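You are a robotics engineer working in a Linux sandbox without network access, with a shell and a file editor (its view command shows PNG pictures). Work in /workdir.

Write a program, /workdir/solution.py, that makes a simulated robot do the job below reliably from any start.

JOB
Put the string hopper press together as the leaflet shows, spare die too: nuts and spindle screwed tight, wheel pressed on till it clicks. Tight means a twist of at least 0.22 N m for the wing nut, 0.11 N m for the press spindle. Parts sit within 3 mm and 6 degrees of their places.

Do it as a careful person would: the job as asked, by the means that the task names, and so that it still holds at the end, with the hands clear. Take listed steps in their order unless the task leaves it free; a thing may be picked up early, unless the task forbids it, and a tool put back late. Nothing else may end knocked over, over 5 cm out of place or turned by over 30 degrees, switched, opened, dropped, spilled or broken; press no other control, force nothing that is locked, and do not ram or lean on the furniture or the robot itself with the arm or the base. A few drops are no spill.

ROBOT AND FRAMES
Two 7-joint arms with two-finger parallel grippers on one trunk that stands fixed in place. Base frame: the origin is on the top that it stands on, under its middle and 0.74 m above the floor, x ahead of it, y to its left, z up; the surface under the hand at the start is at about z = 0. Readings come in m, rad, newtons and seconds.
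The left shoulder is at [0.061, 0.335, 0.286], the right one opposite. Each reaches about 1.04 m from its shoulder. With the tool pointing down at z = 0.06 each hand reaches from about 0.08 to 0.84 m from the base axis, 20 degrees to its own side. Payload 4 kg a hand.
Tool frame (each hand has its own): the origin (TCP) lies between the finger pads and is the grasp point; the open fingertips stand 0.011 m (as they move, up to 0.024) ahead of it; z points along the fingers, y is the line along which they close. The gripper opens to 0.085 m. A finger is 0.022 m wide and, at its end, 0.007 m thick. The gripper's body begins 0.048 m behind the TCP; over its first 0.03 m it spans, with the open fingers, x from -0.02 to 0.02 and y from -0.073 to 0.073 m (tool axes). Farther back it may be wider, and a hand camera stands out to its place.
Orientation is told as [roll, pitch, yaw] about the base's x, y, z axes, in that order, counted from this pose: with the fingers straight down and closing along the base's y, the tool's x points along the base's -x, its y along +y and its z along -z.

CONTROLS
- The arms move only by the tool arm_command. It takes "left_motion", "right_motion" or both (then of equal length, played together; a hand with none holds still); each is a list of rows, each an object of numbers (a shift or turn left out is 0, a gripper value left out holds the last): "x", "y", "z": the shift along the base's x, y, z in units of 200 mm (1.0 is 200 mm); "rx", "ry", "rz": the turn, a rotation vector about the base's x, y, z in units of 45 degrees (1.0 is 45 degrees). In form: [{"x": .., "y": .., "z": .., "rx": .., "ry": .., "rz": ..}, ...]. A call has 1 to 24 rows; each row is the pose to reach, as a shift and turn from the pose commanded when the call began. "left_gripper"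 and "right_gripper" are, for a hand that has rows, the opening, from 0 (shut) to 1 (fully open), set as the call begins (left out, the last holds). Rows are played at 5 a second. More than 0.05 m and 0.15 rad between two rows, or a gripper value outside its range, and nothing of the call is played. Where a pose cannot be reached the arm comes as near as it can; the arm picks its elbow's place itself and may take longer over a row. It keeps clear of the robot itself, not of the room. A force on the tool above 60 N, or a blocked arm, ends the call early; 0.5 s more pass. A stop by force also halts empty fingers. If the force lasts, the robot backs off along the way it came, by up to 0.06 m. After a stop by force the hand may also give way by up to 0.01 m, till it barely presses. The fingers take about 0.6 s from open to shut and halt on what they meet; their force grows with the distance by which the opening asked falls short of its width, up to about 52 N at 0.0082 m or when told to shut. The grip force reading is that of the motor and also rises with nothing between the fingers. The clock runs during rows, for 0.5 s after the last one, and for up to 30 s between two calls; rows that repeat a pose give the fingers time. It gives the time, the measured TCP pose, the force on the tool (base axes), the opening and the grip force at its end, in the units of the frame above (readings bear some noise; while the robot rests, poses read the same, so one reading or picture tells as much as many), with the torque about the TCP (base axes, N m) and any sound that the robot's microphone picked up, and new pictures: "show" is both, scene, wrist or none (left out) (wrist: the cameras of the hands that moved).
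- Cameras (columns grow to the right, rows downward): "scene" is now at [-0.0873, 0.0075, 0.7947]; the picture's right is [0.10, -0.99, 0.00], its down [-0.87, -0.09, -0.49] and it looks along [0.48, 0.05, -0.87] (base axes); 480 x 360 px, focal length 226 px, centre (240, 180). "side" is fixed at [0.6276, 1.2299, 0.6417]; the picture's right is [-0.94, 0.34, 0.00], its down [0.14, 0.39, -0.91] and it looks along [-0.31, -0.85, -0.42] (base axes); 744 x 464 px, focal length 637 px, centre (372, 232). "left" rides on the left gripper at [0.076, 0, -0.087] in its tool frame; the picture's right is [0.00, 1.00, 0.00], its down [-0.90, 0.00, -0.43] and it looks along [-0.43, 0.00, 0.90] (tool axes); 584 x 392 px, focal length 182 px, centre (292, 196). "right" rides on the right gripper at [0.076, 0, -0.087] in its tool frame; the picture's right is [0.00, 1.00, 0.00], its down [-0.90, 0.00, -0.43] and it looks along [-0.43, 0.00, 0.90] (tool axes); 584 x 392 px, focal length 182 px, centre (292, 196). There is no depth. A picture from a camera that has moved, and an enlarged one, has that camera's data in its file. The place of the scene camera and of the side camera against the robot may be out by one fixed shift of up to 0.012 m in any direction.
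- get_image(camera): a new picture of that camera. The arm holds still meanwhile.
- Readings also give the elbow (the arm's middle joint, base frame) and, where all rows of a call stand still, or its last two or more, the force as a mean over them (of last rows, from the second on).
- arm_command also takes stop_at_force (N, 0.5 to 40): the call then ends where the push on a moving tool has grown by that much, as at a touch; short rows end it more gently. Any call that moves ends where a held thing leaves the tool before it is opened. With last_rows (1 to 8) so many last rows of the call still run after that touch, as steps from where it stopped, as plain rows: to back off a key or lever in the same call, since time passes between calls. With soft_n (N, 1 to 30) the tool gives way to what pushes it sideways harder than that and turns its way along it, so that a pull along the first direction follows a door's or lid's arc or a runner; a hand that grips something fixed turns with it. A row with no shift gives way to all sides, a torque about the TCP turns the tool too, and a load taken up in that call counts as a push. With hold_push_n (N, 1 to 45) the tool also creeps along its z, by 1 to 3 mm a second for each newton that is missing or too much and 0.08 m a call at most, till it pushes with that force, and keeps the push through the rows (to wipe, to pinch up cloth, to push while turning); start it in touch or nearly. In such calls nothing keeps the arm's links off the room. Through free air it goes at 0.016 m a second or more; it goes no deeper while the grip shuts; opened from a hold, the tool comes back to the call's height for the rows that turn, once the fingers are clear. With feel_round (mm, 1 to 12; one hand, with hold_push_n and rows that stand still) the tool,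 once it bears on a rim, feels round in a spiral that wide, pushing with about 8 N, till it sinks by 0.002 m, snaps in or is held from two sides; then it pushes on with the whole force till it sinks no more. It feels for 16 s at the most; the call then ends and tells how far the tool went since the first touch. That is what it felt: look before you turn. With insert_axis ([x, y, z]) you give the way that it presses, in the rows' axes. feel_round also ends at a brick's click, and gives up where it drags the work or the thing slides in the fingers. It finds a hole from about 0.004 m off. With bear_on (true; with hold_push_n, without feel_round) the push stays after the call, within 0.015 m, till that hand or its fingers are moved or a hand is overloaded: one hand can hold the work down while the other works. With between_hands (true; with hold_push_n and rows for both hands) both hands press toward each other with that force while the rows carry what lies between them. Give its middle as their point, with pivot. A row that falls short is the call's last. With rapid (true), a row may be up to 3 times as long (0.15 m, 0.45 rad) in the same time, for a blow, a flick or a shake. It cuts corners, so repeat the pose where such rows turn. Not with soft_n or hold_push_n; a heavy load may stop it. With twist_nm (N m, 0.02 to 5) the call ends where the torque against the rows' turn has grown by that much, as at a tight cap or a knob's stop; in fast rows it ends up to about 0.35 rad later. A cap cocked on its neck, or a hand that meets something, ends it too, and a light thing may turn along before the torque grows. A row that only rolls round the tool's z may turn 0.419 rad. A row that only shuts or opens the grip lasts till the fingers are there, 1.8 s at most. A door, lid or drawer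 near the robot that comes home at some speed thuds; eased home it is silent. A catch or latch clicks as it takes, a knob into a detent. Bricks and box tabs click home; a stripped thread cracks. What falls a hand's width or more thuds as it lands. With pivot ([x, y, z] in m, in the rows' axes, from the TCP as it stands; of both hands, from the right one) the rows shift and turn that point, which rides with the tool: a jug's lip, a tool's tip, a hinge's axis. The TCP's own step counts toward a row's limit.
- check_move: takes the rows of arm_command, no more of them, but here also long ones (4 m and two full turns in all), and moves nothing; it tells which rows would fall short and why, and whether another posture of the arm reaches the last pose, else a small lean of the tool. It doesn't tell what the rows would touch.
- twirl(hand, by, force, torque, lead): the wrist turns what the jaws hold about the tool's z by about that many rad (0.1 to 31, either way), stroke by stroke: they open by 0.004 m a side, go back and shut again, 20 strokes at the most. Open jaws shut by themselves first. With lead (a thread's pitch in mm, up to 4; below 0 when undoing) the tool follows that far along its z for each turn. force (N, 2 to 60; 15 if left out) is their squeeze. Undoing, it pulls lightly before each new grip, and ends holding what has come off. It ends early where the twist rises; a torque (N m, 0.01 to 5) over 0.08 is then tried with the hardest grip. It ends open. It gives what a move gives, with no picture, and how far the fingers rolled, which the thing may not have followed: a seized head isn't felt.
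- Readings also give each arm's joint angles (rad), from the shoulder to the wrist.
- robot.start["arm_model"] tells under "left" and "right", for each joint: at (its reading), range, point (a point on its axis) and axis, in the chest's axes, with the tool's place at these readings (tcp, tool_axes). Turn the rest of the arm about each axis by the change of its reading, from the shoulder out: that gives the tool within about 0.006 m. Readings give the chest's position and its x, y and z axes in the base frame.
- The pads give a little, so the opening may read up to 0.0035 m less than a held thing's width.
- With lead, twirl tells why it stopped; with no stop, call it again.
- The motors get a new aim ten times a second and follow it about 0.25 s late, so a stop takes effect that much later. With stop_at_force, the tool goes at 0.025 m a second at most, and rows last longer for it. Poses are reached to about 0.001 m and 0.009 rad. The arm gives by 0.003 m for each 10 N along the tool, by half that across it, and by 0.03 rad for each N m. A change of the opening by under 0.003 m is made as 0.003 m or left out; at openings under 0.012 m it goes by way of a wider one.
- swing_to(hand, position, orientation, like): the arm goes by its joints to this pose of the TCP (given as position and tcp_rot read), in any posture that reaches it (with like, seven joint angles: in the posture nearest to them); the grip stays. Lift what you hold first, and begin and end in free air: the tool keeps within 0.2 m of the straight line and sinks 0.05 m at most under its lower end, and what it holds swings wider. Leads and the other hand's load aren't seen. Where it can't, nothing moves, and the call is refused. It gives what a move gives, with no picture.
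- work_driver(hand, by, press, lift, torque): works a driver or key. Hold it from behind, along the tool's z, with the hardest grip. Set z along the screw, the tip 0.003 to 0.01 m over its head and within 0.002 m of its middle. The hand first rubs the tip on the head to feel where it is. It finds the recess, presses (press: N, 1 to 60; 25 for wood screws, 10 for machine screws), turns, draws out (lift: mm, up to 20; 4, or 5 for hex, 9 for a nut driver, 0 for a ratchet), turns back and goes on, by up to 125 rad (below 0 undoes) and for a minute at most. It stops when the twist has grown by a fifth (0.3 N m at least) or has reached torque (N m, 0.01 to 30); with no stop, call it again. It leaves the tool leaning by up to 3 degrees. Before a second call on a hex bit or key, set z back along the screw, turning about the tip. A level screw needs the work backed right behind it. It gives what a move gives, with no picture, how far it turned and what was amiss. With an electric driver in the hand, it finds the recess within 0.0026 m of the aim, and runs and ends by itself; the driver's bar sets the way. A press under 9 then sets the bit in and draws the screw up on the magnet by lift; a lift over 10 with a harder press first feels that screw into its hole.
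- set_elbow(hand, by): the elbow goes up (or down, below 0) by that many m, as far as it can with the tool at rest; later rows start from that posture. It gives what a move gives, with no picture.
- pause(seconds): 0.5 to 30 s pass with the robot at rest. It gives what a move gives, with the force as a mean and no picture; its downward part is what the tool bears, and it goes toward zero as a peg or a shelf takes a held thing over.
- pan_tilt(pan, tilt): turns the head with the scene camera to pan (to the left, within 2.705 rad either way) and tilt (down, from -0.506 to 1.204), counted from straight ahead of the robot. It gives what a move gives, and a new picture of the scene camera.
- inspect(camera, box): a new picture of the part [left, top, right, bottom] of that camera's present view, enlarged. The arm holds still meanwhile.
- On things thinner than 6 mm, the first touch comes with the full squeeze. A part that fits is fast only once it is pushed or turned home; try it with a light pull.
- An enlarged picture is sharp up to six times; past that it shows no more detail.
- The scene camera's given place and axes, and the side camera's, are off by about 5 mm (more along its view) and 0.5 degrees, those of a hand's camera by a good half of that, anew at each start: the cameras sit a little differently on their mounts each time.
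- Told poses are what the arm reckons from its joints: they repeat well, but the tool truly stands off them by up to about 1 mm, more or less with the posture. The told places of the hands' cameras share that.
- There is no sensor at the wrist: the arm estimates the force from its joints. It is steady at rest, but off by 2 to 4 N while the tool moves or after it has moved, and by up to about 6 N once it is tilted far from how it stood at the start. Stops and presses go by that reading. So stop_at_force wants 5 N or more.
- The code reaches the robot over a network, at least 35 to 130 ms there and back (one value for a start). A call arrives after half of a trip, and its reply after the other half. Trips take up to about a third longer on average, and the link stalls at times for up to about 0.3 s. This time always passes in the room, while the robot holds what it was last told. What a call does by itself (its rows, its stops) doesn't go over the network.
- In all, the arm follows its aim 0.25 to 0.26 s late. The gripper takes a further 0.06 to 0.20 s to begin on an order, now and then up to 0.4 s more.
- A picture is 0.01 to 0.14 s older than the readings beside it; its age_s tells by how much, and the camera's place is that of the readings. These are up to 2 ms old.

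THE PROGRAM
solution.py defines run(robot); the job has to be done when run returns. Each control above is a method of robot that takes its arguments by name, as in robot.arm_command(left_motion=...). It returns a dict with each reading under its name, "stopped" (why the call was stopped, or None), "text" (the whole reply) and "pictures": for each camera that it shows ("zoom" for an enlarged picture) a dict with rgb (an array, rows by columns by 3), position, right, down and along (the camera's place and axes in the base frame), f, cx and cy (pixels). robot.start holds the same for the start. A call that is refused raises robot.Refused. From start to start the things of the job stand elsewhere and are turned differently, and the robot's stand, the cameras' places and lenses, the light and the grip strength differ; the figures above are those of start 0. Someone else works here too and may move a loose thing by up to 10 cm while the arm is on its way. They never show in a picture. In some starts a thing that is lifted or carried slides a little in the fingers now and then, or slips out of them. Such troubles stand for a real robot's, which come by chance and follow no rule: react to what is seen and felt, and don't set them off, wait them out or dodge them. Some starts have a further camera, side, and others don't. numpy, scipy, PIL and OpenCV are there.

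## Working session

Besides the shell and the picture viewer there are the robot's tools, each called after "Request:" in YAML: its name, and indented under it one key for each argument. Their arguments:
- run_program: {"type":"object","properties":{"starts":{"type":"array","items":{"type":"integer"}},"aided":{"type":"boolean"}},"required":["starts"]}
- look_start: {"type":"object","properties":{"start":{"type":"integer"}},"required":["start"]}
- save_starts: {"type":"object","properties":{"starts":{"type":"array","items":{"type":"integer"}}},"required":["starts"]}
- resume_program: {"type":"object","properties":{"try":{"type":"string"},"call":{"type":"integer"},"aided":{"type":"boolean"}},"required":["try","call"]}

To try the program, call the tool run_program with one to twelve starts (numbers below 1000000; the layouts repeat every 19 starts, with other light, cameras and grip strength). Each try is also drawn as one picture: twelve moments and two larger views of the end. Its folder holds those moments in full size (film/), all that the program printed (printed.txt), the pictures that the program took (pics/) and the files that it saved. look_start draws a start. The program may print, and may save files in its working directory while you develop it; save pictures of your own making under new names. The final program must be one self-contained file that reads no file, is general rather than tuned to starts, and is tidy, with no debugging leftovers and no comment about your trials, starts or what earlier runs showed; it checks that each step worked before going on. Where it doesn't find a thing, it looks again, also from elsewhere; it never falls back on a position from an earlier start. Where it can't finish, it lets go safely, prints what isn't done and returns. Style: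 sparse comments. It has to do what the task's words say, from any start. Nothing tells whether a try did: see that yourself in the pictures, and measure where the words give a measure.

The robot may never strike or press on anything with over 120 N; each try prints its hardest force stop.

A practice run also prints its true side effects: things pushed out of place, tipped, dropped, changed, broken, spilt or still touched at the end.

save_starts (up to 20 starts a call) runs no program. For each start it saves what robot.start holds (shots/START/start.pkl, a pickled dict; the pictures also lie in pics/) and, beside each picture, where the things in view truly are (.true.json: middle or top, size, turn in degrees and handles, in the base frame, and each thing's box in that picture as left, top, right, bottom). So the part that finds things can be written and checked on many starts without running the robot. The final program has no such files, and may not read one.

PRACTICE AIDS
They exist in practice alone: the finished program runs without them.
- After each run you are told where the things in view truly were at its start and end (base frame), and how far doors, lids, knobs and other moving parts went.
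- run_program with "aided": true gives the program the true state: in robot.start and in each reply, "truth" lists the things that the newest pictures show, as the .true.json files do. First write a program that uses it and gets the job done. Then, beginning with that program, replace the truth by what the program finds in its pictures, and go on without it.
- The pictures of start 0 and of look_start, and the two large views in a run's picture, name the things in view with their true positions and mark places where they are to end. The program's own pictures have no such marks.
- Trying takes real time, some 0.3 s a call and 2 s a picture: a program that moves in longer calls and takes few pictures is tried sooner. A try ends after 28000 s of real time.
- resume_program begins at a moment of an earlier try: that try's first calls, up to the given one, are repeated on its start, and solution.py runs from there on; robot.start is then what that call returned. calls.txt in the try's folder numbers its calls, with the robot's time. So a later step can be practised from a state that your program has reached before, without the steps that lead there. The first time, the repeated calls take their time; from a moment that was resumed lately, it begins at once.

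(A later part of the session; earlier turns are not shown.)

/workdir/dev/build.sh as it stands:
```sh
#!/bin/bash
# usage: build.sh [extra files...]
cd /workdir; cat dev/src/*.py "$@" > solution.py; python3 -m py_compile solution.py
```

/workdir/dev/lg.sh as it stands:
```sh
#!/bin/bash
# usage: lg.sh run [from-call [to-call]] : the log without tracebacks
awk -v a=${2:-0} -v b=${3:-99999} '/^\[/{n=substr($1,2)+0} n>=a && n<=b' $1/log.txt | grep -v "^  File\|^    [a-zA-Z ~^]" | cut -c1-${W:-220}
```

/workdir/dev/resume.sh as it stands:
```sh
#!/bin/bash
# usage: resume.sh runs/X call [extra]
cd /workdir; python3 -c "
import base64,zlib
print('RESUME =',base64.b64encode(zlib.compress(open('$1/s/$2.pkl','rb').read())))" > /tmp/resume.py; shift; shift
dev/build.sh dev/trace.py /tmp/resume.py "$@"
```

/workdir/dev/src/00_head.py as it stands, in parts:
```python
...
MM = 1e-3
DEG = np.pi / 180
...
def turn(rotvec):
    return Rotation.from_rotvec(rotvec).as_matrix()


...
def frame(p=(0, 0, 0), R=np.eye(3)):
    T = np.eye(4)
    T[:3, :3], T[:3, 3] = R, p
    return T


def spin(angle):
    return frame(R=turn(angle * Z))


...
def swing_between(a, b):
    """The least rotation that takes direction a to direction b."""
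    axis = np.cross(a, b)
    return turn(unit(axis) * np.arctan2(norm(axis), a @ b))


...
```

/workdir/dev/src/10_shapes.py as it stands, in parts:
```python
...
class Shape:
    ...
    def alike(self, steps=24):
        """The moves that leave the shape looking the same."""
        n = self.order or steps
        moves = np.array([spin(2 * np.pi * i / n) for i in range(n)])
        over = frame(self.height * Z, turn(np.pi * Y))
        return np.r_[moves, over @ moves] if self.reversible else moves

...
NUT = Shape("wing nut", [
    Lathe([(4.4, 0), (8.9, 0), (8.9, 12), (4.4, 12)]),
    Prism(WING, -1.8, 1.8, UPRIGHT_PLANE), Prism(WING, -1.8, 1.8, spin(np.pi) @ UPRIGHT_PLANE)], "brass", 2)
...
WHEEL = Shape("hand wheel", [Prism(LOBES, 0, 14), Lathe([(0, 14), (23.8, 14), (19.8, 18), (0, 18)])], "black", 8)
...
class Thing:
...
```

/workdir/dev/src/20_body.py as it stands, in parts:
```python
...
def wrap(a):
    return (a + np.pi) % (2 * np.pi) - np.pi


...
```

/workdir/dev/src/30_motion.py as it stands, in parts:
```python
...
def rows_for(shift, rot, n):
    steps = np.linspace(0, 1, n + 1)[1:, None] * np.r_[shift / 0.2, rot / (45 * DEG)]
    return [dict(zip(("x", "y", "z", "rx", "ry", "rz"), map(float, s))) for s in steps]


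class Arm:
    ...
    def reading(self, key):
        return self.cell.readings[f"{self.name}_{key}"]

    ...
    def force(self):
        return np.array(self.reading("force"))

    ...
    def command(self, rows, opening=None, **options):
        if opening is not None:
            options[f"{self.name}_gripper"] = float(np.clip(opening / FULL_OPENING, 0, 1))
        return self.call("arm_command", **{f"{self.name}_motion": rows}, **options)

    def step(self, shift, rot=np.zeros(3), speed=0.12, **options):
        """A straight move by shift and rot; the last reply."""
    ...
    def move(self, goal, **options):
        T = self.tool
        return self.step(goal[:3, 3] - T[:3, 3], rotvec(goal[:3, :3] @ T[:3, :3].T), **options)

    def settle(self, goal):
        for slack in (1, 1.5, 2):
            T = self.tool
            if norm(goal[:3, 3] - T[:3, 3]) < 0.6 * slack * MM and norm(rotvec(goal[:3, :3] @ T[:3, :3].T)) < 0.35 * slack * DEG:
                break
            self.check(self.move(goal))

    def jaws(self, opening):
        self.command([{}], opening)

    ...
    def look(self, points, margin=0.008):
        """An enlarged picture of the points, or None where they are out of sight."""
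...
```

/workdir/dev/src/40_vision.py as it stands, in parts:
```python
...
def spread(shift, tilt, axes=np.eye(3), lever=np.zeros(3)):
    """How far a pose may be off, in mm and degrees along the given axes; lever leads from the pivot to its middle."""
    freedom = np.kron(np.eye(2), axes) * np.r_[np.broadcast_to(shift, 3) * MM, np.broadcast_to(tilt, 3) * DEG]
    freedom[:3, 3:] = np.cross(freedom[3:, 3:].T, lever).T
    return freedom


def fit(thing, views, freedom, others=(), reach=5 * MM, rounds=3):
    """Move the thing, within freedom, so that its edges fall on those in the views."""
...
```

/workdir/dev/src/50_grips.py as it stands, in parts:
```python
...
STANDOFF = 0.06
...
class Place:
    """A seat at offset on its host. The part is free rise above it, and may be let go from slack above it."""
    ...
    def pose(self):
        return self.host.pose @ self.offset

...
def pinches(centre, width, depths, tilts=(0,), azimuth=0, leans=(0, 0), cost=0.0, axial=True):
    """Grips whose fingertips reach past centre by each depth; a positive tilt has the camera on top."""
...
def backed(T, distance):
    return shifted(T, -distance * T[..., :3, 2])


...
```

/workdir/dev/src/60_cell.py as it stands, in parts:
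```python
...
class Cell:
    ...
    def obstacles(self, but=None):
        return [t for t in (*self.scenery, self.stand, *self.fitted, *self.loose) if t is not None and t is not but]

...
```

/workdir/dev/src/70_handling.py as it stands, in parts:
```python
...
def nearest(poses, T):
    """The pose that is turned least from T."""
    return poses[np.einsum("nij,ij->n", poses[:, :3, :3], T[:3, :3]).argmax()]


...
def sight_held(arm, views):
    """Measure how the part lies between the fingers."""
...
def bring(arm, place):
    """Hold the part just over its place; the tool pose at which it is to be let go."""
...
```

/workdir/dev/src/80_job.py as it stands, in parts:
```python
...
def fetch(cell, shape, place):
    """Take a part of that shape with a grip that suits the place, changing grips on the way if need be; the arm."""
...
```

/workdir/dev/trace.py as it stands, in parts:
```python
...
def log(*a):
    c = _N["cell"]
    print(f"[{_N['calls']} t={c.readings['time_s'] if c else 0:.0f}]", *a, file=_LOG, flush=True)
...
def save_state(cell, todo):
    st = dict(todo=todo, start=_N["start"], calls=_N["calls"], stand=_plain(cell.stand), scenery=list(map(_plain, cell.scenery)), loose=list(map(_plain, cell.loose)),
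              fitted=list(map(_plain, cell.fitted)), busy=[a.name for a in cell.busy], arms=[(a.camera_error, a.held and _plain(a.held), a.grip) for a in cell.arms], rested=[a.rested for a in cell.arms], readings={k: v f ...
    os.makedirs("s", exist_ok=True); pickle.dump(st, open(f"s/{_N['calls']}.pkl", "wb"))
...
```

Request:
resume_program:
  try: "028_start2"
  call: 342

```text
start 2: the program ran to its end; ended at 749 s after 6 calls; force stops 0; side effects: none; picture: runs/029_start2/film.png
truly, at the start (base frame, m): press stand middle [0.36, -0.035, 0.101], turned -90.0 degrees; steel catch dish middle [0.533, 0.375, 0.02], turned 56.0 degrees; short spacer middle [0.269, 0.329, 0.03], turned 72.0 degrees; long spacer middle [0.223, 0.328, 0.05], turned -178.0 degrees; short spacer middle [0.233, -0.029, 0.03], turned 53.0 degrees; long spacer middle [0.216, 0.286, 0.05], turned 62.0 degrees; barrel bracket middle [0.475, -0.325, 0.028], turned -90.0 degrees; brass noodle die middle [0.147, 0.097, 0.009], turned -171.0 degrees; copper star die middle [0.355, 0.326, 0.019], turned 69.0 degrees; brass barrel middle [0.485, 0.239, 0.041], turned -64.0 degrees; wooden piston middle [0.395, 0.137, 0.036], turned -117.0 degrees; top bridge middle [0.385, -0.325, 0.03], turned -90.0 degrees; wing nut middle [0.235, -0.258, 0.019], turned -23.0 degrees; wing nut middle [0.321, -0.39, 0.019], turned 31.0 degrees; press spindle middle [0.304, -0.286, 0.025], turned 5.0 degrees; black hand wheel middle [0.182, -0.148, 0.017], turned 71.0 degrees
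truly, at the end (base frame, m): press stand middle [0.36, -0.035, 0.101], turned -90.0 degrees; steel catch dish middle [0.39, -0.034, 0.038], turned -21.0 degrees; short spacer middle [0.39, 0.046, 0.048], turned -31.0 degrees; long spacer middle [0.39, -0.116, 0.12], turned 81.0 degrees; short spacer middle [0.39, -0.115, 0.048], turned 23.0 degrees; long spacer middle [0.39, 0.045, 0.12], turned -21.0 degrees; barrel bracket middle [0.391, -0.035, 0.074], turned -90.0 degrees; brass noodle die middle [0.391, -0.035, 0.077], turned 142.0 degrees; copper star die middle [0.31, 0.026, 0.037], turned 24.0 degrees; brass barrel middle [0.392, -0.035, 0.103], turned -94.0 degrees; wooden piston middle [0.392, -0.035, 0.124], turned -177.0 degrees; top bridge middle [0.39, -0.034, 0.168], turned -90.0 degrees; wing nut middle [0.235, -0.258, 0.019], turned -23.0 degrees; wing nut middle [0.321, -0.39, 0.019], turned 31.0 degrees; press spindle middle [0.39, -0.034, 0.184], turned -151.0 degrees; black hand wheel middle [0.182, -0.148, 0.017], turned 71.0 degrees
```

```bash
cd /workdir; W=460 dev/lg.sh runs/029_start2
```

```text
[343 t=686]     twirl l  {'by': 3, 'force': 30, 'torque': 0.2, 'lead': 1.25} -> [389.9 -34.4 217.5] F [ 1.  -2.1 -0.4] T [19. 25.  0.] o 44.9 ff 0.0 j7 0.717 STOP the twist at the wrist rose to the torque asked for fingers rolled: 0.035 | strokes: 2
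[344 t=699]     twirl l  {'by': 3, 'force': 30, 'torque': 0.2, 'lead': 1.25} -> [389.9 -34.5 217.6] F [ 1.4 -1.5  0.5] T [21. 37. 12.] o 44.9 ff 0.1 j7 0.824 STOP the twist at the wrist rose to the torque asked for fingers rolled: 0.035 | strokes: 2
[345 t=711]     twirl l  {'by': 3, 'force': 30, 'torque': 0.3, 'lead': 1.25} -> [389.9 -34.4 217.7] F [ 1.2  0.4 -1.1] T [ 5. 27.  8.] o 44.4 ff 0.0 j7 0.988 STOP the twist at the wrist rose to the torque asked for fingers rolled: 0.14 | strokes: 2
[346 t=723]     twirl l  {'by': 3, 'force': 30, 'torque': 0.4, 'lead': 1.25} -> [390.4 -34.1 217.7] F [ 1.7 -0.4 -0.5] T [ 2. 24. -6.] o 44.9 ff 0.0 j7 1.143 STOP the twist at the wrist rose to the torque asked for fingers rolled: 0.035 | strokes: 2
[347 t=735]     twirl l  {'by': 3, 'force': 30, 'torque': 0.55, 'lead': 1.25} -> [390.4 -34.1 218. ] F [ 0.6 -1.1 -0.4] T [13. 26.  3.] o 44.9 ff 0.0 j7 1.422 STOP the twist at the wrist rose to the torque asked for fingers rolled: 0.192 | strokes: 2
[348 t=749]     twirl l  {'by': 3, 'force': 30, 'torque': 0.75, 'lead': 1.25} -> [390.9 -34.4 218.2] F [ 1.1  1.2 -0.9] T [-29.  24. -14.] o 44.9 ff 0.2 j7 2.11 STOP the twist at the wrist rose to the torque asked for fingers rolled: 0.541 | strokes: 2
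[348 t=749] END
```

```bash
cd /workdir; cat > /tmp/e1.py <<'EOF'
def EXPERIMENT(cell):
    arm = cell.arms[0]; host = cell.loose.pop(); cell.fitted.append(host)
    arm.move(backed(arm.tool, STANDOFF))
    place = Place(host, frame(np.array((0, 0, 52)) * MM), 12 * MM)
    arm = fetch(cell, WHEEL, place)
    part = arm.held
    end = bring(arm, place)
    save_state(cell, 14)
    def h(): log("wheel over collar %.1f" % ((part.pose[2, 3] - host.pose[2, 3]) * 1e3 - 52))
    h()
    for i in range(22):
        r = arm.step(-1.5 * MM * Z)
        h()
        if r["stopped"] or "click" in r["text"] or arm.force[2] > 45: break
    sight_held(arm, [arm.look(part.points)])
    h()
    save_state(cell, 14)
EOF
dev/resume.sh runs/028_start2 342 /tmp/e1.py
```

```text
(no output)
```

Request:
resume_program:
  try: "028_start2"
  call: 342

```text
start 2: the program ran to its end; ended at 714 s after 43 calls; force stops 0; side effects: pr wheel is still touched; picture: runs/030_start2/film.png
truly, at the start (base frame, m): press stand middle [0.36, -0.035, 0.101], turned -90.0 degrees; steel catch dish middle [0.533, 0.375, 0.02], turned 56.0 degrees; short spacer middle [0.269, 0.329, 0.03], turned 72.0 degrees; long spacer middle [0.223, 0.328, 0.05], turned -178.0 degrees; short spacer middle [0.233, -0.029, 0.03], turned 53.0 degrees; long spacer middle [0.216, 0.286, 0.05], turned 62.0 degrees; barrel bracket middle [0.475, -0.325, 0.028], turned -90.0 degrees; brass noodle die middle [0.147, 0.097, 0.009], turned -171.0 degrees; copper star die middle [0.355, 0.326, 0.019], turned 69.0 degrees; brass barrel middle [0.485, 0.239, 0.041], turned -64.0 degrees; wooden piston middle [0.395, 0.137, 0.036], turned -117.0 degrees; top bridge middle [0.385, -0.325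, 0.03], turned -90.0 degrees; wing nut middle [0.235, -0.258, 0.019], turned -23.0 degrees; wing nut middle [0.321, -0.39, 0.019], turned 31.0 degrees; press spindle middle [0.304, -0.286, 0.025], turned 5.0 degrees; black hand wheel middle [0.182, -0.148, 0.017], turned 71.0 degrees
truly, at the end (base frame, m): press stand middle [0.36, -0.035, 0.101], turned -90.0 degrees; steel catch dish middle [0.39, -0.034, 0.038], turned -21.0 degrees; short spacer middle [0.39, 0.046, 0.048], turned -31.0 degrees; long spacer middle [0.39, -0.115, 0.12], turned 81.0 degrees; short spacer middle [0.39, -0.115, 0.048], turned 23.0 degrees; long spacer middle [0.39, 0.045, 0.12], turned -21.0 degrees; barrel bracket middle [0.391, -0.035, 0.074], turned -90.0 degrees; brass noodle die middle [0.391, -0.035, 0.077], turned 142.0 degrees; copper star die middle [0.31, 0.026, 0.037], turned 24.0 degrees; brass barrel middle [0.392, -0.035, 0.103], turned -94.0 degrees; wooden piston middle [0.392, -0.035, 0.124], turned -177.0 degrees; top bridge middle [0.39, -0.034, 0.168], turned -90.0 degrees; wing nut middle [0.235, -0.258, 0.019], turned -23.0 degrees; wing nut middle [0.321, -0.39, 0.019], turned 31.0 degrees; press spindle middle [0.39, -0.034, 0.184], turned -153.0 degrees; black hand wheel middle [0.39, -0.035, 0.214], turned 143.0 degrees
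```

```bash
cd /workdir; W=260 dev/lg.sh runs/030_start2
```

```text
[343 t=676]     arm_c l [ 0.2 -0.6 60.   0.   0.   0. ]  -> [390.1 -35.4 277.2] F [ 2.   0.2 -0.8] T [-12.  41.  -2.] o 44.4 ff 0.1 j7 0.667  
[343 t=676] plan hand wheel regrips 0 cpu 0.4 press spindle [390.4 -34.9 204.2] left 1.13 w 56 z [0.0, 0.0, -1.0] at [ 0.   0.  21.5]
[344 t=677]     arm_c l [0 0 0 0 0 0] {'left_gripper': 0.871} -> [390.1 -35.4 276.8] F [ 1.8  0.1 -0.5] T [-11.  40.  -3.] o 74.4 ff 0.0 j7 0.667  
[345 t=680]     swing l   -> [ 173.  -166.   170.6] F [ 2.6 -0.2  0.6] T [18. 41.  4.] o 74.4 ff 0.0 j7 0.929  
[346 t=681]     swing l   -> [ 159.5 -148.4   84.9] F [0.5 1.1 0.5] T [-15.  30. -10.] o 74.4 ff 0.1 j7 0.834  
[347 t=681] sight_loose hand wheel [347] score 0.48 n 569 d [-0.2  0.6  0.7] r [ 0.4  0.3 -0.4] at [ 182.4 -148.3   17.4] tilt 18.0
[348 t=684]     arm_c l [ 12.8   0.1 -36.6   0.4   0.1  -0.4] {'stop_at_force': 9} -> [ 172.3 -148.    48.9] F [ 1.4 -0.5  0.6] T [-2. 25. -3.] o 74.4 ff 0.0 j7 0.81  
[349 t=684] sight_loose hand wheel [349] score 0.57 n 568 d [-0.1 -0.2 -0. ] r [ 0.1  0.1 -0. ] at [ 182.3 -148.4   17.3] tilt 17.9
[350 t=685]     arm_c l [  6.1  -0.5 -19.7  -0.1   0.4   0.1] {'stop_at_force': 9} -> [ 178.7 -149.2   29. ] F [ 0.6 -0.6  0.4] T [11. 34. 16.] o 74.4 ff 0.0 j7 0.798  
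[351 t=686]     arm_c l [-0.3  0.7  0.2 -0.  -0.2  0.1]  -> [ 178.8 -148.    29.1] F [ 0.8 -1.2 -0.2] T [14. 20. -9.] o 74.4 ff 0.0 j7 0.794  
[352 t=688]     arm_c l [0 0 0 0 0 0] {'left_gripper': 0.0} -> [ 178.7 -148.1   29.3] F [ 0.8 -1.1 -0.7] T [ 3. 35. -7.] o 53.5 ff 44.5 j7 0.789  
[353 t=689]     arm_c l [ 0.  0. 60.  0.  0.  0.]  -> [ 178.6 -148.5   89.7] F [ 1.3 -0.1 -0.8] T [-3. 24. -9.] o 53.5 ff 44.6 j7 0.897  
[354 t=689] sight_held hand wheel [354] score 0.60 n 607 d [ 0.1 -0.1  0.3] r [-0.3 -0.2 -0.1] at [ 182.1 -149.    77.4] tilt 18.1
[355 t=692]     swing l   -> [ 329.8 -107.3  293.9] F [ 1.1  0.3 -0.5] T [-3. 36.  4.] o 53.5 ff 43.8 j7 0.962  
[356 t=694]     swing l   -> [480.2 -34.1 264.9] F [-0.2  0.2 -0.3] T [ -1. -12.  -1.] o 53.5 ff 45.0 j7 0.956  
[357 t=694] sight_stand press stand [357] score 0.63 n 377 d [1.  0.3 0.4] r [0. 0. 0.] at [361.1 -35.1 104.4] tilt 0.0
[358 t=695]     arm_c l [-89.1   0.  -14.4   0.1  -0.1   0.1]  -> [390.5 -34.6 250.5] F [ 0.2 -0.2 -0.7] T [-2.  9. -1.] o 53.5 ff 44.4 j7 0.819  
[359 t=695] sight_held hand wheel [359] score 0.54 n 527 d [ 0.5 -0.2 -0.4] r [-0.1 -0.1 -0. ] at [391.  -35.7 238.1] tilt 0.3
[360 t=695] sight_stand press stand [360, 359] score 0.68 n 584 d [-0.7 -0.   0.1] r [ 0.   0.  -0.2] at [360.3 -35.2 104.1] tilt 0.0
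[360 t=695] bring press spindle [359] score 0.44 n 30 d [-0.4 -0.1 -0. ] r [0. 0. 0.] at [390.3 -34.8 184.4] tilt 0.1
[361 t=696]     arm_c l [-0.3  1.  -0.8 -0.1 -0.1 -0. ]  -> [391.1 -33.  249.9] F [ 0.4 -0.1 -0.3] T [16. 28.  1.] o 53.5 ff 44.6 j7 0.82  
[362 t=697]     arm_c l [-0.9 -0.6 -0.2 -0.  -0.2 -0.1]  -> [389.8 -34.1 249.8] F [-0.4  0.7 -0.2] T [-24.  16.   6.] o 53.5 ff 44.0 j7 0.812  
[362 t=697] wheel over collar 24.1
[363 t=698]     arm_c l [-0.  -0.  -1.5  0.   0.   0. ]  -> [389.8 -34.  248.5] F [-0.5  0.7 -0.7] T [-16. -10.  14.] o 53.5 ff 44.4 j7 0.812  
[363 t=698] wheel over collar 22.8
[364 t=699]     arm_c l [-0.  -0.  -1.5  0.   0.   0. ]  -> [389.8 -34.1 246.7] F [-0.8 -0.3  0. ] T [ -1. -14.  11.] o 53.5 ff 44.9 j7 0.81  
[364 t=699] wheel over collar 21.0
[365 t=700]     arm_c l [-0.  -0.  -1.5  0.   0.   0. ]  -> [389.8 -34.1 245.3] F [-0.8  0.1  0. ] T [ 2. -9. 20.] o 53.5 ff 44.7 j7 0.81  
[365 t=700] wheel over collar 19.6
[366 t=700]     arm_c l [-0.  -0.  -1.5  0.   0.   0. ]  -> [390.  -34.  243.8] F [ 0.  -0.2 -0.3] T [22. -5.  0.] o 53.5 ff 44.5 j7 0.808  
[366 t=700] wheel over collar 18.1
[367 t=701]     arm_c l [-0.  -0.  -1.5  0.   0.   0. ]  -> [389.6 -34.6 242.1] F [ 0.4  0.2 -0.3] T [24. 10. -8.] o 53.5 ff 44.6 j7 0.808  
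[367 t=701] wheel over collar 16.4
[368 t=702]     arm_c l [-0.  -0.  -1.5  0.   0.   0. ]  -> [389.8 -34.2 240.5] F [ 0.1 -0.7 -0.4] T [21. 18. -2.] o 53.5 ff 44.9 j7 0.806  
[368 t=702] wheel over collar 14.8
[369 t=703]     arm_c l [-0.  -0.  -1.5  0.   0.   0. ]  -> [389.6 -34.2 239.3] F [ 0.3 -0.3 -0.8] T [11. 20. -3.] o 53.5 ff 44.7 j7 0.806  
[369 t=703] wheel over collar 13.6
[370 t=703]     arm_c l [-0.  -0.  -1.5  0.   0.   0. ]  -> [389.6 -34.  238. ] F [ 0.2  0.1 -0.7] T [ 5.  0. -7.] o 53.5 ff 44.5 j7 0.806  
[370 t=703] wheel over collar 12.3
[371 t=704]     arm_c l [-0.  -0.  -1.5  0.   0.   0. ]  -> [389.9 -34.2 236.1] F [ 0.2 -0.2 -0.4] T [-9. -2.  3.] o 53.5 ff 44.1 j7 0.805  
[371 t=704] wheel over collar 10.4
[372 t=705]     arm_c l [-0.  -0.  -1.5  0.   0.   0. ]  -> [389.4 -33.9 234.6] F [ 0.3 -0.4 -1. ] T [ 1. -5. -6.] o 53.5 ff 43.8 j7 0.805  
[372 t=705] wheel over collar 8.9
[373 t=706]     arm_c l [-0.  -0.  -1.5  0.   0.   0. ]  -> [389.3 -34.1 233.4] F [ 0.4 -0.4 -0.4] T [-6.  8. -7.] o 53.5 ff 44.6 j7 0.803  
[373 t=706] wheel over collar 7.7
[374 t=706]     arm_c l [-0.  -0.  -1.5  0.   0.   0. ]  -> [389.6 -34.2 231.8] F [ 0.5 -0.3  0.2] T [ 6. 10.  9.] o 53.5 ff 44.4 j7 0.803  
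[374 t=706] wheel over collar 6.1
[375 t=707]     arm_c l [-0.  -0.  -1.5  0.   0.   0. ]  -> [389.7 -34.5 230.6] F [0.3 0.  0.4] T [-5. -6.  5.] o 53.5 ff 44.8 j7 0.803  
[375 t=707] wheel over collar 4.9
[376 t=708]     arm_c l [-0.  -0.  -1.5  0.   0.   0. ]  -> [389.6 -34.2 228.8] F [0.2 0.2 0.3] T [ 4.  6. -3.] o 53.5 ff 44.2 j7 0.801  
[376 t=708] wheel over collar 3.1
[377 t=709]     arm_c l [-0.  -0.  -1.5  0.   0.   0. ]  -> [389.6 -34.3 227.4] F [ 0.7  1.1 -0.5] T [-26.  12.  -5.] o 53.5 ff 44.1 j7 0.801  
[377 t=709] wheel over collar 1.7
[378 t=710]     arm_c l [-0.  -0.  -1.5  0.   0.   0. ]  -> [389.6 -34.4 227.3] F [0.9 1.1 1.8] T [-30.  16.  -7.] o 53.5 ff 44.1 j7 0.801  
[378 t=710] wheel over collar 1.6
[379 t=710]     arm_c l [-0.  -0.  -1.5  0.   0.   0. ]  -> [389.7 -34.5 227.2] F [0.3 1.9 5.9] T [-27.  23.  -5.] o 53.5 ff 44.6 j7 0.803  
[379 t=710] wheel over collar 1.5
[380 t=711]     arm_c l [-0.  -0.  -1.5  0.   0.   0. ]  -> [389.6 -34.4 227.1] F [0.6 0.8 7.3] T [-29.  27.  -6.] o 53.5 ff 43.9 j7 0.803  
[380 t=711] wheel over collar 1.4
[381 t=712]     arm_c l [-0.  -0.  -1.5  0.   0.   0. ]  -> [389.8 -34.5 227.1] F [-0.4  2.5  9.5] T [-24.  26.  -4.] o 53.5 ff 44.5 j7 0.803  
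[381 t=712] wheel over collar 1.4
[382 t=712]     arm_c l [-0.  -0.  -1.5  0.   0.   0. ]  -> [389.8 -34.4 227.1] F [ 0.   2.  12.7] T [-25.  34.  -5.] o 53.5 ff 44.4 j7 0.803  
[382 t=712] wheel over collar 1.4
[383 t=713]     arm_c l [-0.  -0.  -1.5  0.   0.   0. ]  -> [389.9 -34.5 227. ] F [-0.8  3.8 14.9] T [-20.  37.  -5.] o 53.5 ff 43.8 j7 0.803  
[383 t=713] wheel over collar 1.3
[384 t=714]     arm_c l [-0.  -0.  -1.5  0.   0.   0. ]  -> [389.9 -34.5 227. ] F [-1.   3.  17.7] T [-19.  35.  -5.] o 53.5 ff 44.6 j7 0.803  
[384 t=714] wheel over collar 1.3
[385 t=714] sight_held hand wheel [385] score 0.55 n 611 d [-0.3 -0.2  0. ] r [-0.1 -0.2 -0. ] at [390.8 -35.5 214.6] tilt 0.3
[385 t=714] wheel over collar 1.3
[385 t=714] END
```

```bash
cd /workdir; cat > /tmp/e1.py <<'EOF'
def EXPERIMENT(cell):
    arm = cell.arms[0]; part = arm.held; host = cell.fitted[-1]
    def h(): log("wheel over collar %.1f" % ((part.pose[2, 3] - host.pose[2, 3]) * 1e3 - 52))
    for f in (20, 25, 30, 35, 40, 45, 45):
        r = arm.command([{}] * 8, hold_push_n=f)
        log(r["text"].split("head pan")[1])
        h()
        if r["stopped"] or "click" in r["text"]: break
    sight_held(arm, [arm.look(part.points)])
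    h()
    log({k: v for k, v in r.items() if not k.startswith(("left", "right", "text", "pictures", "chest"))})
    save_state(cell, 14)
EOF
dev/resume.sh runs/030_start2 385 /tmp/e1.py
```

```text
(no output)
```

Request:
resume_program:
  try: "030_start2"
  call: 385

```text
start 2: the program ran to its end; ended at 729 s after 8 calls; force stops 0; side effects: pr wheel is still touched; picture: runs/031_start2/film.png
truly, at the start (base frame, m): press stand middle [0.36, -0.035, 0.101], turned -90.0 degrees; steel catch dish middle [0.533, 0.375, 0.02], turned 56.0 degrees; short spacer middle [0.269, 0.329, 0.03], turned 72.0 degrees; long spacer middle [0.223, 0.328, 0.05], turned -178.0 degrees; short spacer middle [0.233, -0.029, 0.03], turned 53.0 degrees; long spacer middle [0.216, 0.286, 0.05], turned 62.0 degrees; barrel bracket middle [0.475, -0.325, 0.028], turned -90.0 degrees; brass noodle die middle [0.147, 0.097, 0.009], turned -171.0 degrees; copper star die middle [0.355, 0.326, 0.019], turned 69.0 degrees; brass barrel middle [0.485, 0.239, 0.041], turned -64.0 degrees; wooden piston middle [0.395, 0.137, 0.036], turned -117.0 degrees; top bridge middle [0.385, -0.325, 0.03], turned -90.0 degrees; wing nut middle [0.235, -0.258, 0.019], turned -23.0 degrees; wing nut middle [0.321, -0.39, 0.019], turned 31.0 degrees; press spindle middle [0.304, -0.286, 0.025], turned 5.0 degrees; black hand wheel middle [0.182, -0.148, 0.017], turned 71.0 degrees
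truly, at the end (base frame, m): press stand middle [0.36, -0.035, 0.101], turned -90.0 degrees; steel catch dish middle [0.39, -0.034, 0.038], turned -21.0 degrees; short spacer middle [0.39, 0.046, 0.048], turned -31.0 degrees; long spacer middle [0.39, -0.116, 0.12], turned 81.0 degrees; short spacer middle [0.39, -0.116, 0.048], turned 23.0 degrees; long spacer middle [0.391, 0.045, 0.12], turned -21.0 degrees; barrel bracket middle [0.391, -0.035, 0.074], turned -90.0 degrees; brass noodle die middle [0.391, -0.035, 0.077], turned 142.0 degrees; copper star die middle [0.31, 0.026, 0.037], turned 24.0 degrees; brass barrel middle [0.392, -0.035, 0.103], turned -94.0 degrees; wooden piston middle [0.393, -0.035, 0.124], turned -177.0 degrees; top bridge middle [0.391, -0.035, 0.168], turned -90.0 degrees; wing nut middle [0.235, -0.258, 0.019], turned -23.0 degrees; wing nut middle [0.321, -0.39, 0.019], turned 31.0 degrees; press spindle middle [0.391, -0.035, 0.184], turned -153.0 degrees; black hand wheel middle [0.391, -0.035, 0.213], turned 143.0 degrees
```

```bash
cd /workdir; W=360 dev/lg.sh runs/031_start2
```

```text
[386 t=716]     arm_c l [0 0 0 0 0 0] {'hold_push_n': 20} -> [390.  -34.4 226.9] F [-1.3  3.4 19.3] T [-22.  34.  -4.] o 53.5 ff 44.7 j7 0.803  
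[386 t=716] , tilt: [0.086, 1.056]
[386 t=716] wheel over collar 1.2
[387 t=718]     arm_c l [0 0 0 0 0 0] {'hold_push_n': 25} -> [390.2 -34.4 226.6] F [-2.   4.2 24.2] T [-14.  32.  -5.] o 53.5 ff 44.5 j7 0.801  
[387 t=718] , tilt: [0.086, 1.056]
[387 t=718] wheel over collar 0.9
[388 t=720]     arm_c l [0 0 0 0 0 0] {'hold_push_n': 30} -> [390.4 -34.5 226.4] F [-3.3  5.6 29.5] T [-14.  27.  -6.] o 53.5 ff 44.5 j7 0.799  
[388 t=720] , tilt: [0.086, 1.056]
[388 t=720] wheel over collar 0.7
[389 t=723]     arm_c l [0 0 0 0 0 0] {'hold_push_n': 35} -> [390.1 -34.6 225.8] F [-4.3  8.9 35.5] T [ 9. 76. -3.] o 53.5 ff 44.6 j7 0.801  left joints allow a turn about the tool's z of: [2.967, -4.887] | heard: snap
[389 t=723] , tilt: [0.086, 1.056]
heard: snap
[389 t=723] wheel over collar 0.1
[390 t=725]     arm_c l [0 0 0 0 0 0] {'hold_push_n': 40} -> [390.1 -34.7 225.6] F [-4.3  7.6 38.4] T [13. 74. -1.] o 53.5 ff 44.3 j7 0.799  
[390 t=725] , tilt: [0.086, 1.056]
[390 t=725] wheel over collar -0.1
[391 t=727]     arm_c l [0 0 0 0 0 0] {'hold_push_n': 45} -> [390.  -34.5 224.3] F [-6.1 10.  44.6] T [ 9. 74. -6.] o 53.5 ff 45.1 j7 0.799  
[391 t=727] , tilt: [0.086, 1.056]
[391 t=727] wheel over collar -1.4
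[392 t=729]     arm_c l [0 0 0 0 0 0] {'hold_push_n': 45} -> [390.3 -34.8 223.7] F [-6.2 10.7 44.9] T [ 3. 78. -6.] o 53.5 ff 45.0 j7 0.801  
[392 t=729] , tilt: [0.086, 1.056]
[392 t=729] wheel over collar -2.0
[393 t=729] sight_held hand wheel [393] score 0.53 n 618 d [-0.   0.1 -1.9] r [-0.8 -0.1 -0. ] at [391.1 -35.8 213.3] tilt 0.2
[393 t=729] wheel over collar -0.1
[393 t=729] {'stopped': None, 'time_s': 729.3, 'head pan, tilt': [0.086, 1.056]}
[393 t=729] END
```

```bash
cd /workdir; cat > /tmp/e1.py <<'EOF'
def depth(cell, part): log("bottom over stand %.1f" % ((part.pose[2, 3] - cell.stand.pose[2, 3]) * 1e3), "yaw %.1f" % (np.arctan2(part.pose[1, 0], part.pose[0, 0]) / DEG))
def EXPERIMENT(cell):
    part = cell.loose[-1]; arm = cell.arms[0]
    grip = next(pinches((0, 0, 6), 17.8, (4,)))
    part.pose = frame(np.r_[part.pose[:2, 3], cell.stand.pose[2, 3] + 0.166], turn(142 * DEG * Z))
    def look():
        view = arm.look(part.points)
        fits = [fit(Thing(NUT, part.pose @ spin(a * DEG)), [view], spread(0.7, (0.1, 0.1, 8)), cell.obstacles(part), reach=3 * MM) for a in range(-90, 90, 20)]
        part.pose = max(fits, key=lambda f: f.score).thing.pose
        depth(cell, part)
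    def goal(T):
        level = frame(part.pose[:3, 3], swing_between(part.axis, Z) @ part.pose[:3, :3])
        return nearest(level @ NUT.alike() @ grip.pose, T)
    for tq in (0.5, 0.5, 0.8, 1.2, 1.8):
        look()
        arm.settle(goal(arm.tool))
        arm.jaws(0)
        y0 = arm.reading("tcp_rot")[2]
        r = arm.command(rows_for(np.zeros(3), -90 * DEG * Z, 24), twist_nm=tq)
        log("turned", wrap(arm.reading("tcp_rot")[2] - y0) / DEG)
        arm.command([{}] * 4)
        arm.jaws(0.05)
        if "crack" in r["text"]: break
    look()
EOF
dev/resume.sh runs/023_start2 450 /tmp/e1.py
```

```text
(no output)
```

Request:
resume_program:
  try: "023_start2"
  call: 450

```text
start 2: the program ran to its end; ended at 708 s after 31 calls; force stops 0; side effects: none; picture: runs/032_start2/film.png
truly, at the start (base frame, m): press stand middle [0.36, -0.035, 0.101], turned -90.0 degrees; steel catch dish middle [0.533, 0.375, 0.02], turned 56.0 degrees; short spacer middle [0.269, 0.329, 0.03], turned 72.0 degrees; long spacer middle [0.223, 0.328, 0.05], turned -178.0 degrees; short spacer middle [0.233, -0.029, 0.03], turned 53.0 degrees; long spacer middle [0.216, 0.286, 0.05], turned 62.0 degrees; barrel bracket middle [0.475, -0.325, 0.028], turned -90.0 degrees; brass noodle die middle [0.147, 0.097, 0.009], turned -171.0 degrees; copper star die middle [0.355, 0.326, 0.019], turned 69.0 degrees; brass barrel middle [0.485, 0.239, 0.041], turned -64.0 degrees; wooden piston middle [0.395, 0.137, 0.036], turned -117.0 degrees; top bridge middle [0.385, -0.325, 0.03], turned -90.0 degrees; wing nut middle [0.235, -0.258, 0.019], turned -23.0 degrees; wing nut middle [0.321, -0.39, 0.019], turned 31.0 degrees; press spindle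 middle [0.304, -0.286, 0.025], turned 5.0 degrees; black hand wheel middle [0.182, -0.148, 0.017], turned 71.0 degrees
truly, at the end (base frame, m): press stand middle [0.36, -0.035, 0.101], turned -90.0 degrees; steel catch dish middle [0.391, -0.034, 0.038], turned -21.0 degrees; short spacer middle [0.39, 0.046, 0.048], turned -31.0 degrees; long spacer middle [0.39, -0.115, 0.12], turned 81.0 degrees; short spacer middle [0.39, -0.115, 0.048], turned 23.0 degrees; long spacer middle [0.39, 0.046, 0.12], turned -21.0 degrees; barrel bracket middle [0.391, -0.035, 0.074], turned -90.0 degrees; brass noodle die middle [0.391, -0.035, 0.077], turned 142.0 degrees; copper star die middle [0.311, 0.026, 0.037], turned 24.0 degrees; brass barrel middle [0.392, -0.035, 0.103], turned -94.0 degrees; wooden piston middle [0.392, -0.035, 0.124], turned -177.0 degrees; top bridge middle [0.391, -0.035, 0.168], turned -90.0 degrees; wing nut middle [0.39, 0.045, 0.187], turned -119.0 degrees; wing nut middle [0.321, -0.39, 0.019], turned 31.0 degrees; press spindle middle [0.304, -0.286, 0.025], turned 5.0 degrees; black hand wheel middle [0.182, -0.148, 0.017], turned 71.0 degrees
```

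```bash
cd /workdir; W=300 dev/lg.sh runs/032_start2 | grep -v "listcomp"
```

```text
[451 t=657] look wing nut [451] score 0.22 n 294 d [-0.9  0.4 -0.2] r [  0.    0.  -10.4] at [390.6  44.9 187.1] tilt 0.0
[451 t=657] look wing nut [451] score 0.28 n 270 d [-1.   0.5 -0.7] r [-0.  -0.   0.3] at [390.5  44.9 186.6] tilt 0.0
[451 t=657] look wing nut [451] score 0.29 n 266 d [-1.2  0.4 -0.5] r [-0. -0.  6.] at [390.4  44.9 186.8] tilt 0.0
[451 t=657] look wing nut [451] score 0.26 n 265 d [-0.8  0.  -0.6] r [ -0.    0.  -12.3] at [390.8  44.5 186.7] tilt 0.0
[451 t=657] look wing nut [451] score 0.55 n 252 d [-0.9  0.1 -0.5] r [-0.   0.  10.4] at [390.7  44.6 186.7] tilt 0.0
[451 t=657] look wing nut [451] score 0.54 n 252 d [-0.9  0.1 -0.5] r [-0.   0.  -9.6] at [390.6  44.6 186.8] tilt 0.0
[451 t=657] look wing nut [451] score 0.32 n 224 d [-0.8  0.  -0.8] r [ 0.  -0.  -8.1] at [390.8  44.5 186.5] tilt 0.0
[451 t=657] look wing nut [451] score 0.30 n 221 d [-0.9  0.1 -0.6] r [ -0.   -0.  -11.8] at [390.6  44.5 186.6] tilt 0.0
[451 t=657] look wing nut [451] score 0.25 n 265 d [-0.9 -0.1 -0.9] r [ 0.  -0.   4.6] at [390.6  44.4 186.4] tilt 0.0
[451 t=657] bottom over stand 165.5 yaw 142.4
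[452 t=659]     arm_c l [ -1.   -0.1   1.5   0.1  -0.2 -21.9]  -> [390.9  44.7 202.3] F [-0.9  0.8  1.7] T [ -5.   1. -10.] o 49.7 ff 0.0 j7 -2.22  
[453 t=660]     arm_c l [0 0 0 0 0 0] {'left_gripper': 0.0} -> [390.8  44.7 202.1] F [-0.8  1.5  2. ] T [ -9. -19. -14.] o 18.0 ff 44.9 j7 -2.22  
[454 t=663]     arm_c l [  0.   0.   0.  -0.  -0. -90.] {'twist_nm': 0.5} -> [390.6  44.4 201.9] F [ 1.8 -1.3  0.1] T [16. 21. -8.] o 16.8 ff 44.7 j7 -1.716 STOP stopped in row 10 (left hand): the torque grew by the amount asked; the commanded pose is now the measured one left joints allow a turn ab
[454 t=663] turned -31.971044968299925
[455 t=664]     arm_c l [0 0 0 0 0 0]  -> [390.6  44.5 201.9] F [ 1.8 -1.6  0.2] T [ 9. 17.  7.] o 16.8 ff 44.9 j7 -1.719  
[456 t=666]     arm_c l [0 0 0 0 0 0] {'left_gripper': 0.588} -> [390.6  44.5 201.9] F [ 1.7 -1.5  0.2] T [19. 21.  1.] o 49.7 ff 0.1 j7 -1.719  
[457 t=666] look wing nut [457] score 0.23 n 295 d [-0.1  0.2  0. ] r [-0.  -0.   6.4] at [390.6  44.8 186.8] tilt 0.1
[457 t=666] look wing nut [457] score 0.24 n 260 d [-0.2  0.4  0.2] r [-0.  -0.   2.4] at [390.5  44.9 186.9] tilt 0.0
[457 t=666] look wing nut [457] score 0.32 n 250 d [-0.1  0.4  0.2] r [-0.  -0.   6.4] at [390.6  45.  187. ] tilt 0.0
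[457 t=666] look wing nut [457] score 0.35 n 275 d [ 0.   0.2 -0. ] r [-0.   0.   0.4] at [390.7  44.8 186.7] tilt 0.1
[457 t=666] look wing nut [457] score 0.62 n 252 d [-0.1  0.4  0.3] r [ 0.  -0.   2.4] at [390.6  45.  187.1] tilt 0.0
[457 t=666] look wing nut [457] score 0.28 n 250 d [ 0.6 -0.5 -0.6] r [ 0.   0.  -2.5] at [391.2  44.1 186.2] tilt 0.0
[457 t=666] look wing nut [457] score 0.28 n 265 d [-0.1  0.4  0.2] r [-0.  -0.  -9.4] at [390.6  45.  187. ] tilt 0.0
[457 t=666] look wing nut [457] score 0.24 n 267 d [-0.1  0.4  0.2] r [-0.  -0.  -2.6] at [390.6  45.  187. ] tilt 0.0
[457 t=666] look wing nut [457] score 0.23 n 272 d [-0.1  0.4  0.2] r [-0.  -0.  11.5] at [390.5  45.  186.9] tilt 0.0
[457 t=666] bottom over stand 165.8 yaw 134.8
[458 t=668]     arm_c l [-0.   0.5  0.2  0.4  0.1 24.3]  -> [390.1  44.9 201.9] F [ 0.  -0.8 -0.2] T [ 27.  28. -11.] o 49.7 ff 0.1 j7 -2.096  
[459 t=669]     arm_c l [0 0 0 0 0 0] {'left_gripper': 0.0} -> [390.5  45.2 202.3] F [-1.   0.  -1.2] T [-28.  24.  13.] o 18.0 ff 45.0 j7 -2.098  
[460 t=672]     arm_c l [  0.   0.   0.  -0.  -0. -90.] {'twist_nm': 0.5} -> [390.4  45.1 202.2] F [ 2.   0.5 -0.1] T [-11.  22.  -1.] o 17.3 ff 44.8 j7 -1.583 STOP stopped in row 10 (left hand): the torque grew by the amount asked; the commanded pose is now the measured one left joints allow a turn
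[460 t=672] turned -33.46073523564008
[461 t=673]     arm_c l [0 0 0 0 0 0]  -> [390.4  45.1 202.2] F [1.3 0.4 0.6] T [-7.  8.  3.] o 17.3 ff 44.6 j7 -1.587  
[462 t=674]     arm_c l [0 0 0 0 0 0] {'left_gripper': 0.588} -> [390.3  45.1 202.2] F [ 1.6  0.4 -0.1] T [-11.  12. -11.] o 49.9 ff 0.0 j7 -1.587  
[463 t=674] look wing nut [463] score 0.24 n 294 d [0.1 0.  0.2] r [-0.   0.   7.1] at [390.7  45.  187.3] tilt 0.0
[463 t=674] look wing nut [463] score 0.25 n 286 d [ 0.  -0.1  0. ] r [-0.   0.   1.7] at [390.6  44.9 187.1] tilt 0.0
[463 t=674] look wing nut [463] score 0.26 n 267 d [0.1 0.3 0.4] r [-0.  -0.   0.1] at [390.7  45.2 187.5] tilt 0.0
[463 t=674] look wing nut [463] score 0.31 n 264 d [0.2 0.1 0.2] r [-0.   0.  -0.7] at [390.7  45.  187.3] tilt 0.0
[463 t=674] look wing nut [463] score 0.58 n 278 d [ 0.2 -0.2 -0. ] r [-0.  -0.   6.4] at [390.8  44.8 187. ] tilt 0.0
[463 t=674] look wing nut [463] score 0.59 n 278 d [ 0.2 -0.1  0. ] r [ -0.   -0.  -13.6] at [390.8  44.8 187.1] tilt 0.0
[463 t=674] look wing nut [463] score 0.31 n 293 d [0.1 0.1 0.2] r [ -0.   -0.  -12.9] at [390.7  45.1 187.3] tilt 0.0
[463 t=674] look wing nut [463] score 0.28 n 298 d [0.1 0.1 0.2] r [ -0.   -0.  -11.5] at [390.7  45.1 187.3] tilt 0.0
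[463 t=674] look wing nut [463] score 0.24 n 300 d [-0.1  0.2  0.3] r [ -0.   -0.  -12.4] at [390.5  45.2 187.4] tilt 0.0
[463 t=674] bottom over stand 165.8 yaw 131.2
[464 t=676]     arm_c l [ 0.5 -0.3 -0.1 -0.3 -0.1 29.8]  -> [390.9  45.1 202.7] F [ 1.8  0.5 -1.8] T [ -1.  34. -19.] o 49.9 ff 0.1 j7 -2.042  
[465 t=677]     arm_c l [0 0 0 0 0 0] {'left_gripper': 0.0} -> [390.5  44.8 202.7] F [ 2.  -0.5 -1.7] T [  7.  53. -10.] o 18.0 ff 44.7 j7 -2.042  
[466 t=682]     arm_c l [  0.   0.   0.  -0.  -0. -90.] {'twist_nm': 0.8} -> [390.2  44.8 202.5] F [ 2.2  0.1 -0.2] T [  2.  45. -11.] o 17.3 ff 44.7 j7 -1.323 STOP stopped in row 15 (left hand): the torque grew by the amount asked; the commanded pose is now the measured one left joints allow a turn
[466 t=682] turned -46.86794764170134
[467 t=683]     arm_c l [0 0 0 0 0 0]  -> [390.2  44.8 202.5] F [ 0.9 -0.9  1.4] T [11. 46. -1.] o 17.3 ff 44.9 j7 -1.326  
[468 t=684]     arm_c l [0 0 0 0 0 0] {'left_gripper': 0.588} -> [390.2  44.8 202.5] F [ 1.9  0.3 -0.2] T [  3.  41. -13.] o 49.9 ff 0.1 j7 -1.326  
[469 t=684] look wing nut [469] score 0.25 n 286 d [-0.1  0.1 -0.2] r [-0.   0.   8.9] at [390.7  44.9 186.9] tilt 0.0
[469 t=684] look wing nut [469] score 0.27 n 281 d [-0.2  0.2 -0.1] r [-0.   0.  -1.5] at [390.6  45.  187. ] tilt 0.0
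[469 t=684] look wing nut [469] score 0.31 n 253 d [-0.1  0.1 -0.2] r [-0.  -0.  -7.4] at [390.6  44.9 186.9] tilt 0.0
[469 t=684] look wing nut [469] score 0.58 n 256 d [-0.2  0.1 -0.1] r [ 0.  -0.  11.5] at [390.6  44.9 187. ] tilt 0.0
[469 t=684] look wing nut [469] score 0.56 n 279 d [-0.2 -0.1 -0.2] r [-0.  -0.  -8.4] at [390.6  44.7 186.8] tilt 0.0
[469 t=684] look wing nut [469] score 0.28 n 265 d [-0.1  0.1 -0.2] r [-0.   0.   9.9] at [390.7  44.9 186.9] tilt 0.0
[469 t=684] look wing nut [469] score 0.27 n 297 d [-0.1 -0.3 -0.5] r [-0.  -0.  -8.1] at [390.7  44.5 186.6] tilt 0.0
[469 t=684] look wing nut [469] score 0.22 n 275 d [-0.3  0.1 -0.2] r [-0.  -0.  -2.1] at [390.5  45.  186.9] tilt 0.0
[469 t=684] look wing nut [469] score 0.23 n 296 d [-0.2  0.1 -0.1] r [-0.  0. -1.] at [390.6  44.9 186.9] tilt 0.1
[469 t=684] bottom over stand 165.7 yaw 112.7
[470 t=687]     arm_c l [ 0.4  0.1 -0.5 -0.1 -0.1 28.3]  -> [390.5  45.2 202. ] F [ 2.4  0.9 -1.6] T [  8.  30. -17.] o 49.9 ff 0.0 j7 -1.766  
[471 t=688]     arm_c l [0 0 0 0 0 0] {'left_gripper': 0.0} -> [390.4  44.8 201.8] F [ 1.2  0.6 -1. ] T [14. 27. -2.] o 18.0 ff 45.1 j7 -1.765  
[472 t=692]     arm_c l [  0.   0.   0.  -0.  -0. -90.] {'twist_nm': 1.2} -> [390.3  44.9 201.6] F [ 2.2  0.6 -0.2] T [-12.  38.  38.] o 17.3 ff 44.3 j7 -1.07 STOP stopped in row 14 (left hand): the torque grew by the amount asked; the commanded pose is now the measured one left joints allow a turn 
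[472 t=692] turned -45.89391938997895
[473 t=693]     arm_c l [0 0 0 0 0 0]  -> [390.3  44.9 201.6] F [ 2.  -0.2  0.7] T [24. 60. 41.] o 17.3 ff 44.4 j7 -1.073  
[474 t=694]     arm_c l [0 0 0 0 0 0] {'left_gripper': 0.588} -> [390.3  44.9 201.6] F [ 2.2  0.  -0.1] T [ 9. 39. 16.] o 50.4 ff 0.0 j7 -1.066  
[475 t=694] look wing nut [475] score 0.21 n 259 d [-0.   0.5 -0. ] r [-0.  -0.   7.6] at [390.6  45.4 186.9] tilt 0.0
[475 t=694] look wing nut [475] score 0.27 n 262 d [-0.1  0.2 -0.2] r [-0.  -0.   6.8] at [390.6  45.1 186.7] tilt 0.0
[475 t=694] look wing nut [475] score 0.31 n 234 d [ 0.   0.5 -0. ] r [-0.   0.   6.3] at [390.6  45.4 186.9] tilt 0.0
[475 t=694] look wing nut [475] score 0.37 n 260 d [-0.1  0.5 -0. ] r [-0.  -0.   3.1] at [390.6  45.4 187. ] tilt 0.0
[475 t=694] look wing nut [475] score 0.58 n 255 d [-0.   0.2 -0.2] r [ 0.   0.  -5.3] at [390.6  45.1 186.7] tilt 0.0
[475 t=694] look wing nut [475] score 0.29 n 265 d [ 0.   0.5 -0. ] r [-0.  -0.   0.6] at [390.6  45.4 187. ] tilt 0.0
[475 t=694] look wing nut [475] score 0.27 n 267 d [-0.   0.4 -0.1] r [-0.  -0.  -2.8] at [390.6  45.3 186.9] tilt 0.0
[475 t=694] look wing nut [475] score 0.21 n 265 d [-0.   0.5  0. ] r [-0.  -0.  -2.5] at [390.6  45.4 187. ] tilt 0.0
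[475 t=694] look wing nut [475] score 0.21 n 293 d [-0.1  0.3 -0.3] r [ -0.    0.  -10.4] at [390.5  45.2 186.7] tilt 0.0
[475 t=694] bottom over stand 165.5 yaw 97.5
[476 t=697]     arm_c l [ 0.3  0.2  0.2  0.   0.  30.9]  -> [390.5  45.3 202.2] F [ 0.8 -0.7 -0.6] T [32. 12.  4.] o 50.4 ff 0.1 j7 -1.529  
[477 t=698]     arm_c l [0 0 0 0 0 0] {'left_gripper': 0.0} -> [390.3  45.2 202.2] F [-0.9  0.7  0.2] T [-10.  10.  30.] o 18.0 ff 45.0 j7 -1.529  
[478 t=705]     arm_c l [  0.   0.   0.  -0.  -0. -90.] {'twist_nm': 1.8} -> [390.4  45.  201.8] F [ 0.3 -1.1  0.3] T [ -5.  31. 102.] o 18.5 ff 45.1 j7 -0.513 STOP stopped in row 22 (left hand): the torque grew by the amount asked; the commanded pose is now the measured one left joints allow a turn
[478 t=705] turned -68.6403438566726
[479 t=706]     arm_c l [0 0 0 0 0 0]  -> [390.4  45.  201.8] F [-0.2 -1.9  0.8] T [16. 21. 83.] o 18.5 ff 44.7 j7 -0.508  
[480 t=708]     arm_c l [0 0 0 0 0 0] {'left_gripper': 0.588} -> [390.4  45.1 201.8] F [ 0.2  0.  -0.1] T [-1. -6. -3.] o 49.9 ff 0.0 j7 -0.485  
[481 t=708] look wing nut [481] score 0.24 n 246 d [ 0.1 -0.2  0.1] r [-0.   0.  -0.1] at [390.6  44.9 186.9] tilt 0.0
[481 t=708] look wing nut [481] score 0.31 n 223 d [ 0.1 -0.1  0.2] r [-0.   0.   7.5] at [390.7  45.  187. ] tilt 0.0
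[481 t=708] look wing nut [481] score 0.64 n 252 d [ 0.  -0.2  0.2] r [ 0.  -0.  13.4] at [390.6  44.9 187. ] tilt 0.0
[481 t=708] look wing nut [481] score 0.64 n 252 d [ 0.1 -0.2  0.2] r [ 0.  -0.  -6.5] at [390.6  44.9 187. ] tilt 0.0
[481 t=708] look wing nut [481] score 0.34 n 266 d [ 0.2 -0.1  0.2] r [-0.   0.  -5.8] at [390.7  45.  186.9] tilt 0.0
[481 t=708] look wing nut [481] score 0.29 n 268 d [ 0.3 -0.   0.4] r [-0.   0.  -0.9] at [390.9  45.1 187.2] tilt 0.0
[481 t=708] look wing nut [481] score 0.22 n 270 d [ 0.1 -0.   0.2] r [-0.   0.  -3.8] at [390.7  45.1 187. ] tilt 0.0
[481 t=708] look wing nut [481] score 0.22 n 267 d [ 0.1 -0.1  0.2] r [-0.   0.  -1.8] at [390.6  45.  186.9] tilt 0.0
[481 t=708] look wing nut [481] score 0.24 n 253 d [ 0.1 -0.1  0.1] r [-0.   0.  10.5] at [390.7  45.  186.9] tilt 0.0
[481 t=708] bottom over stand 165.7 yaw 60.9
[481 t=708] END
```

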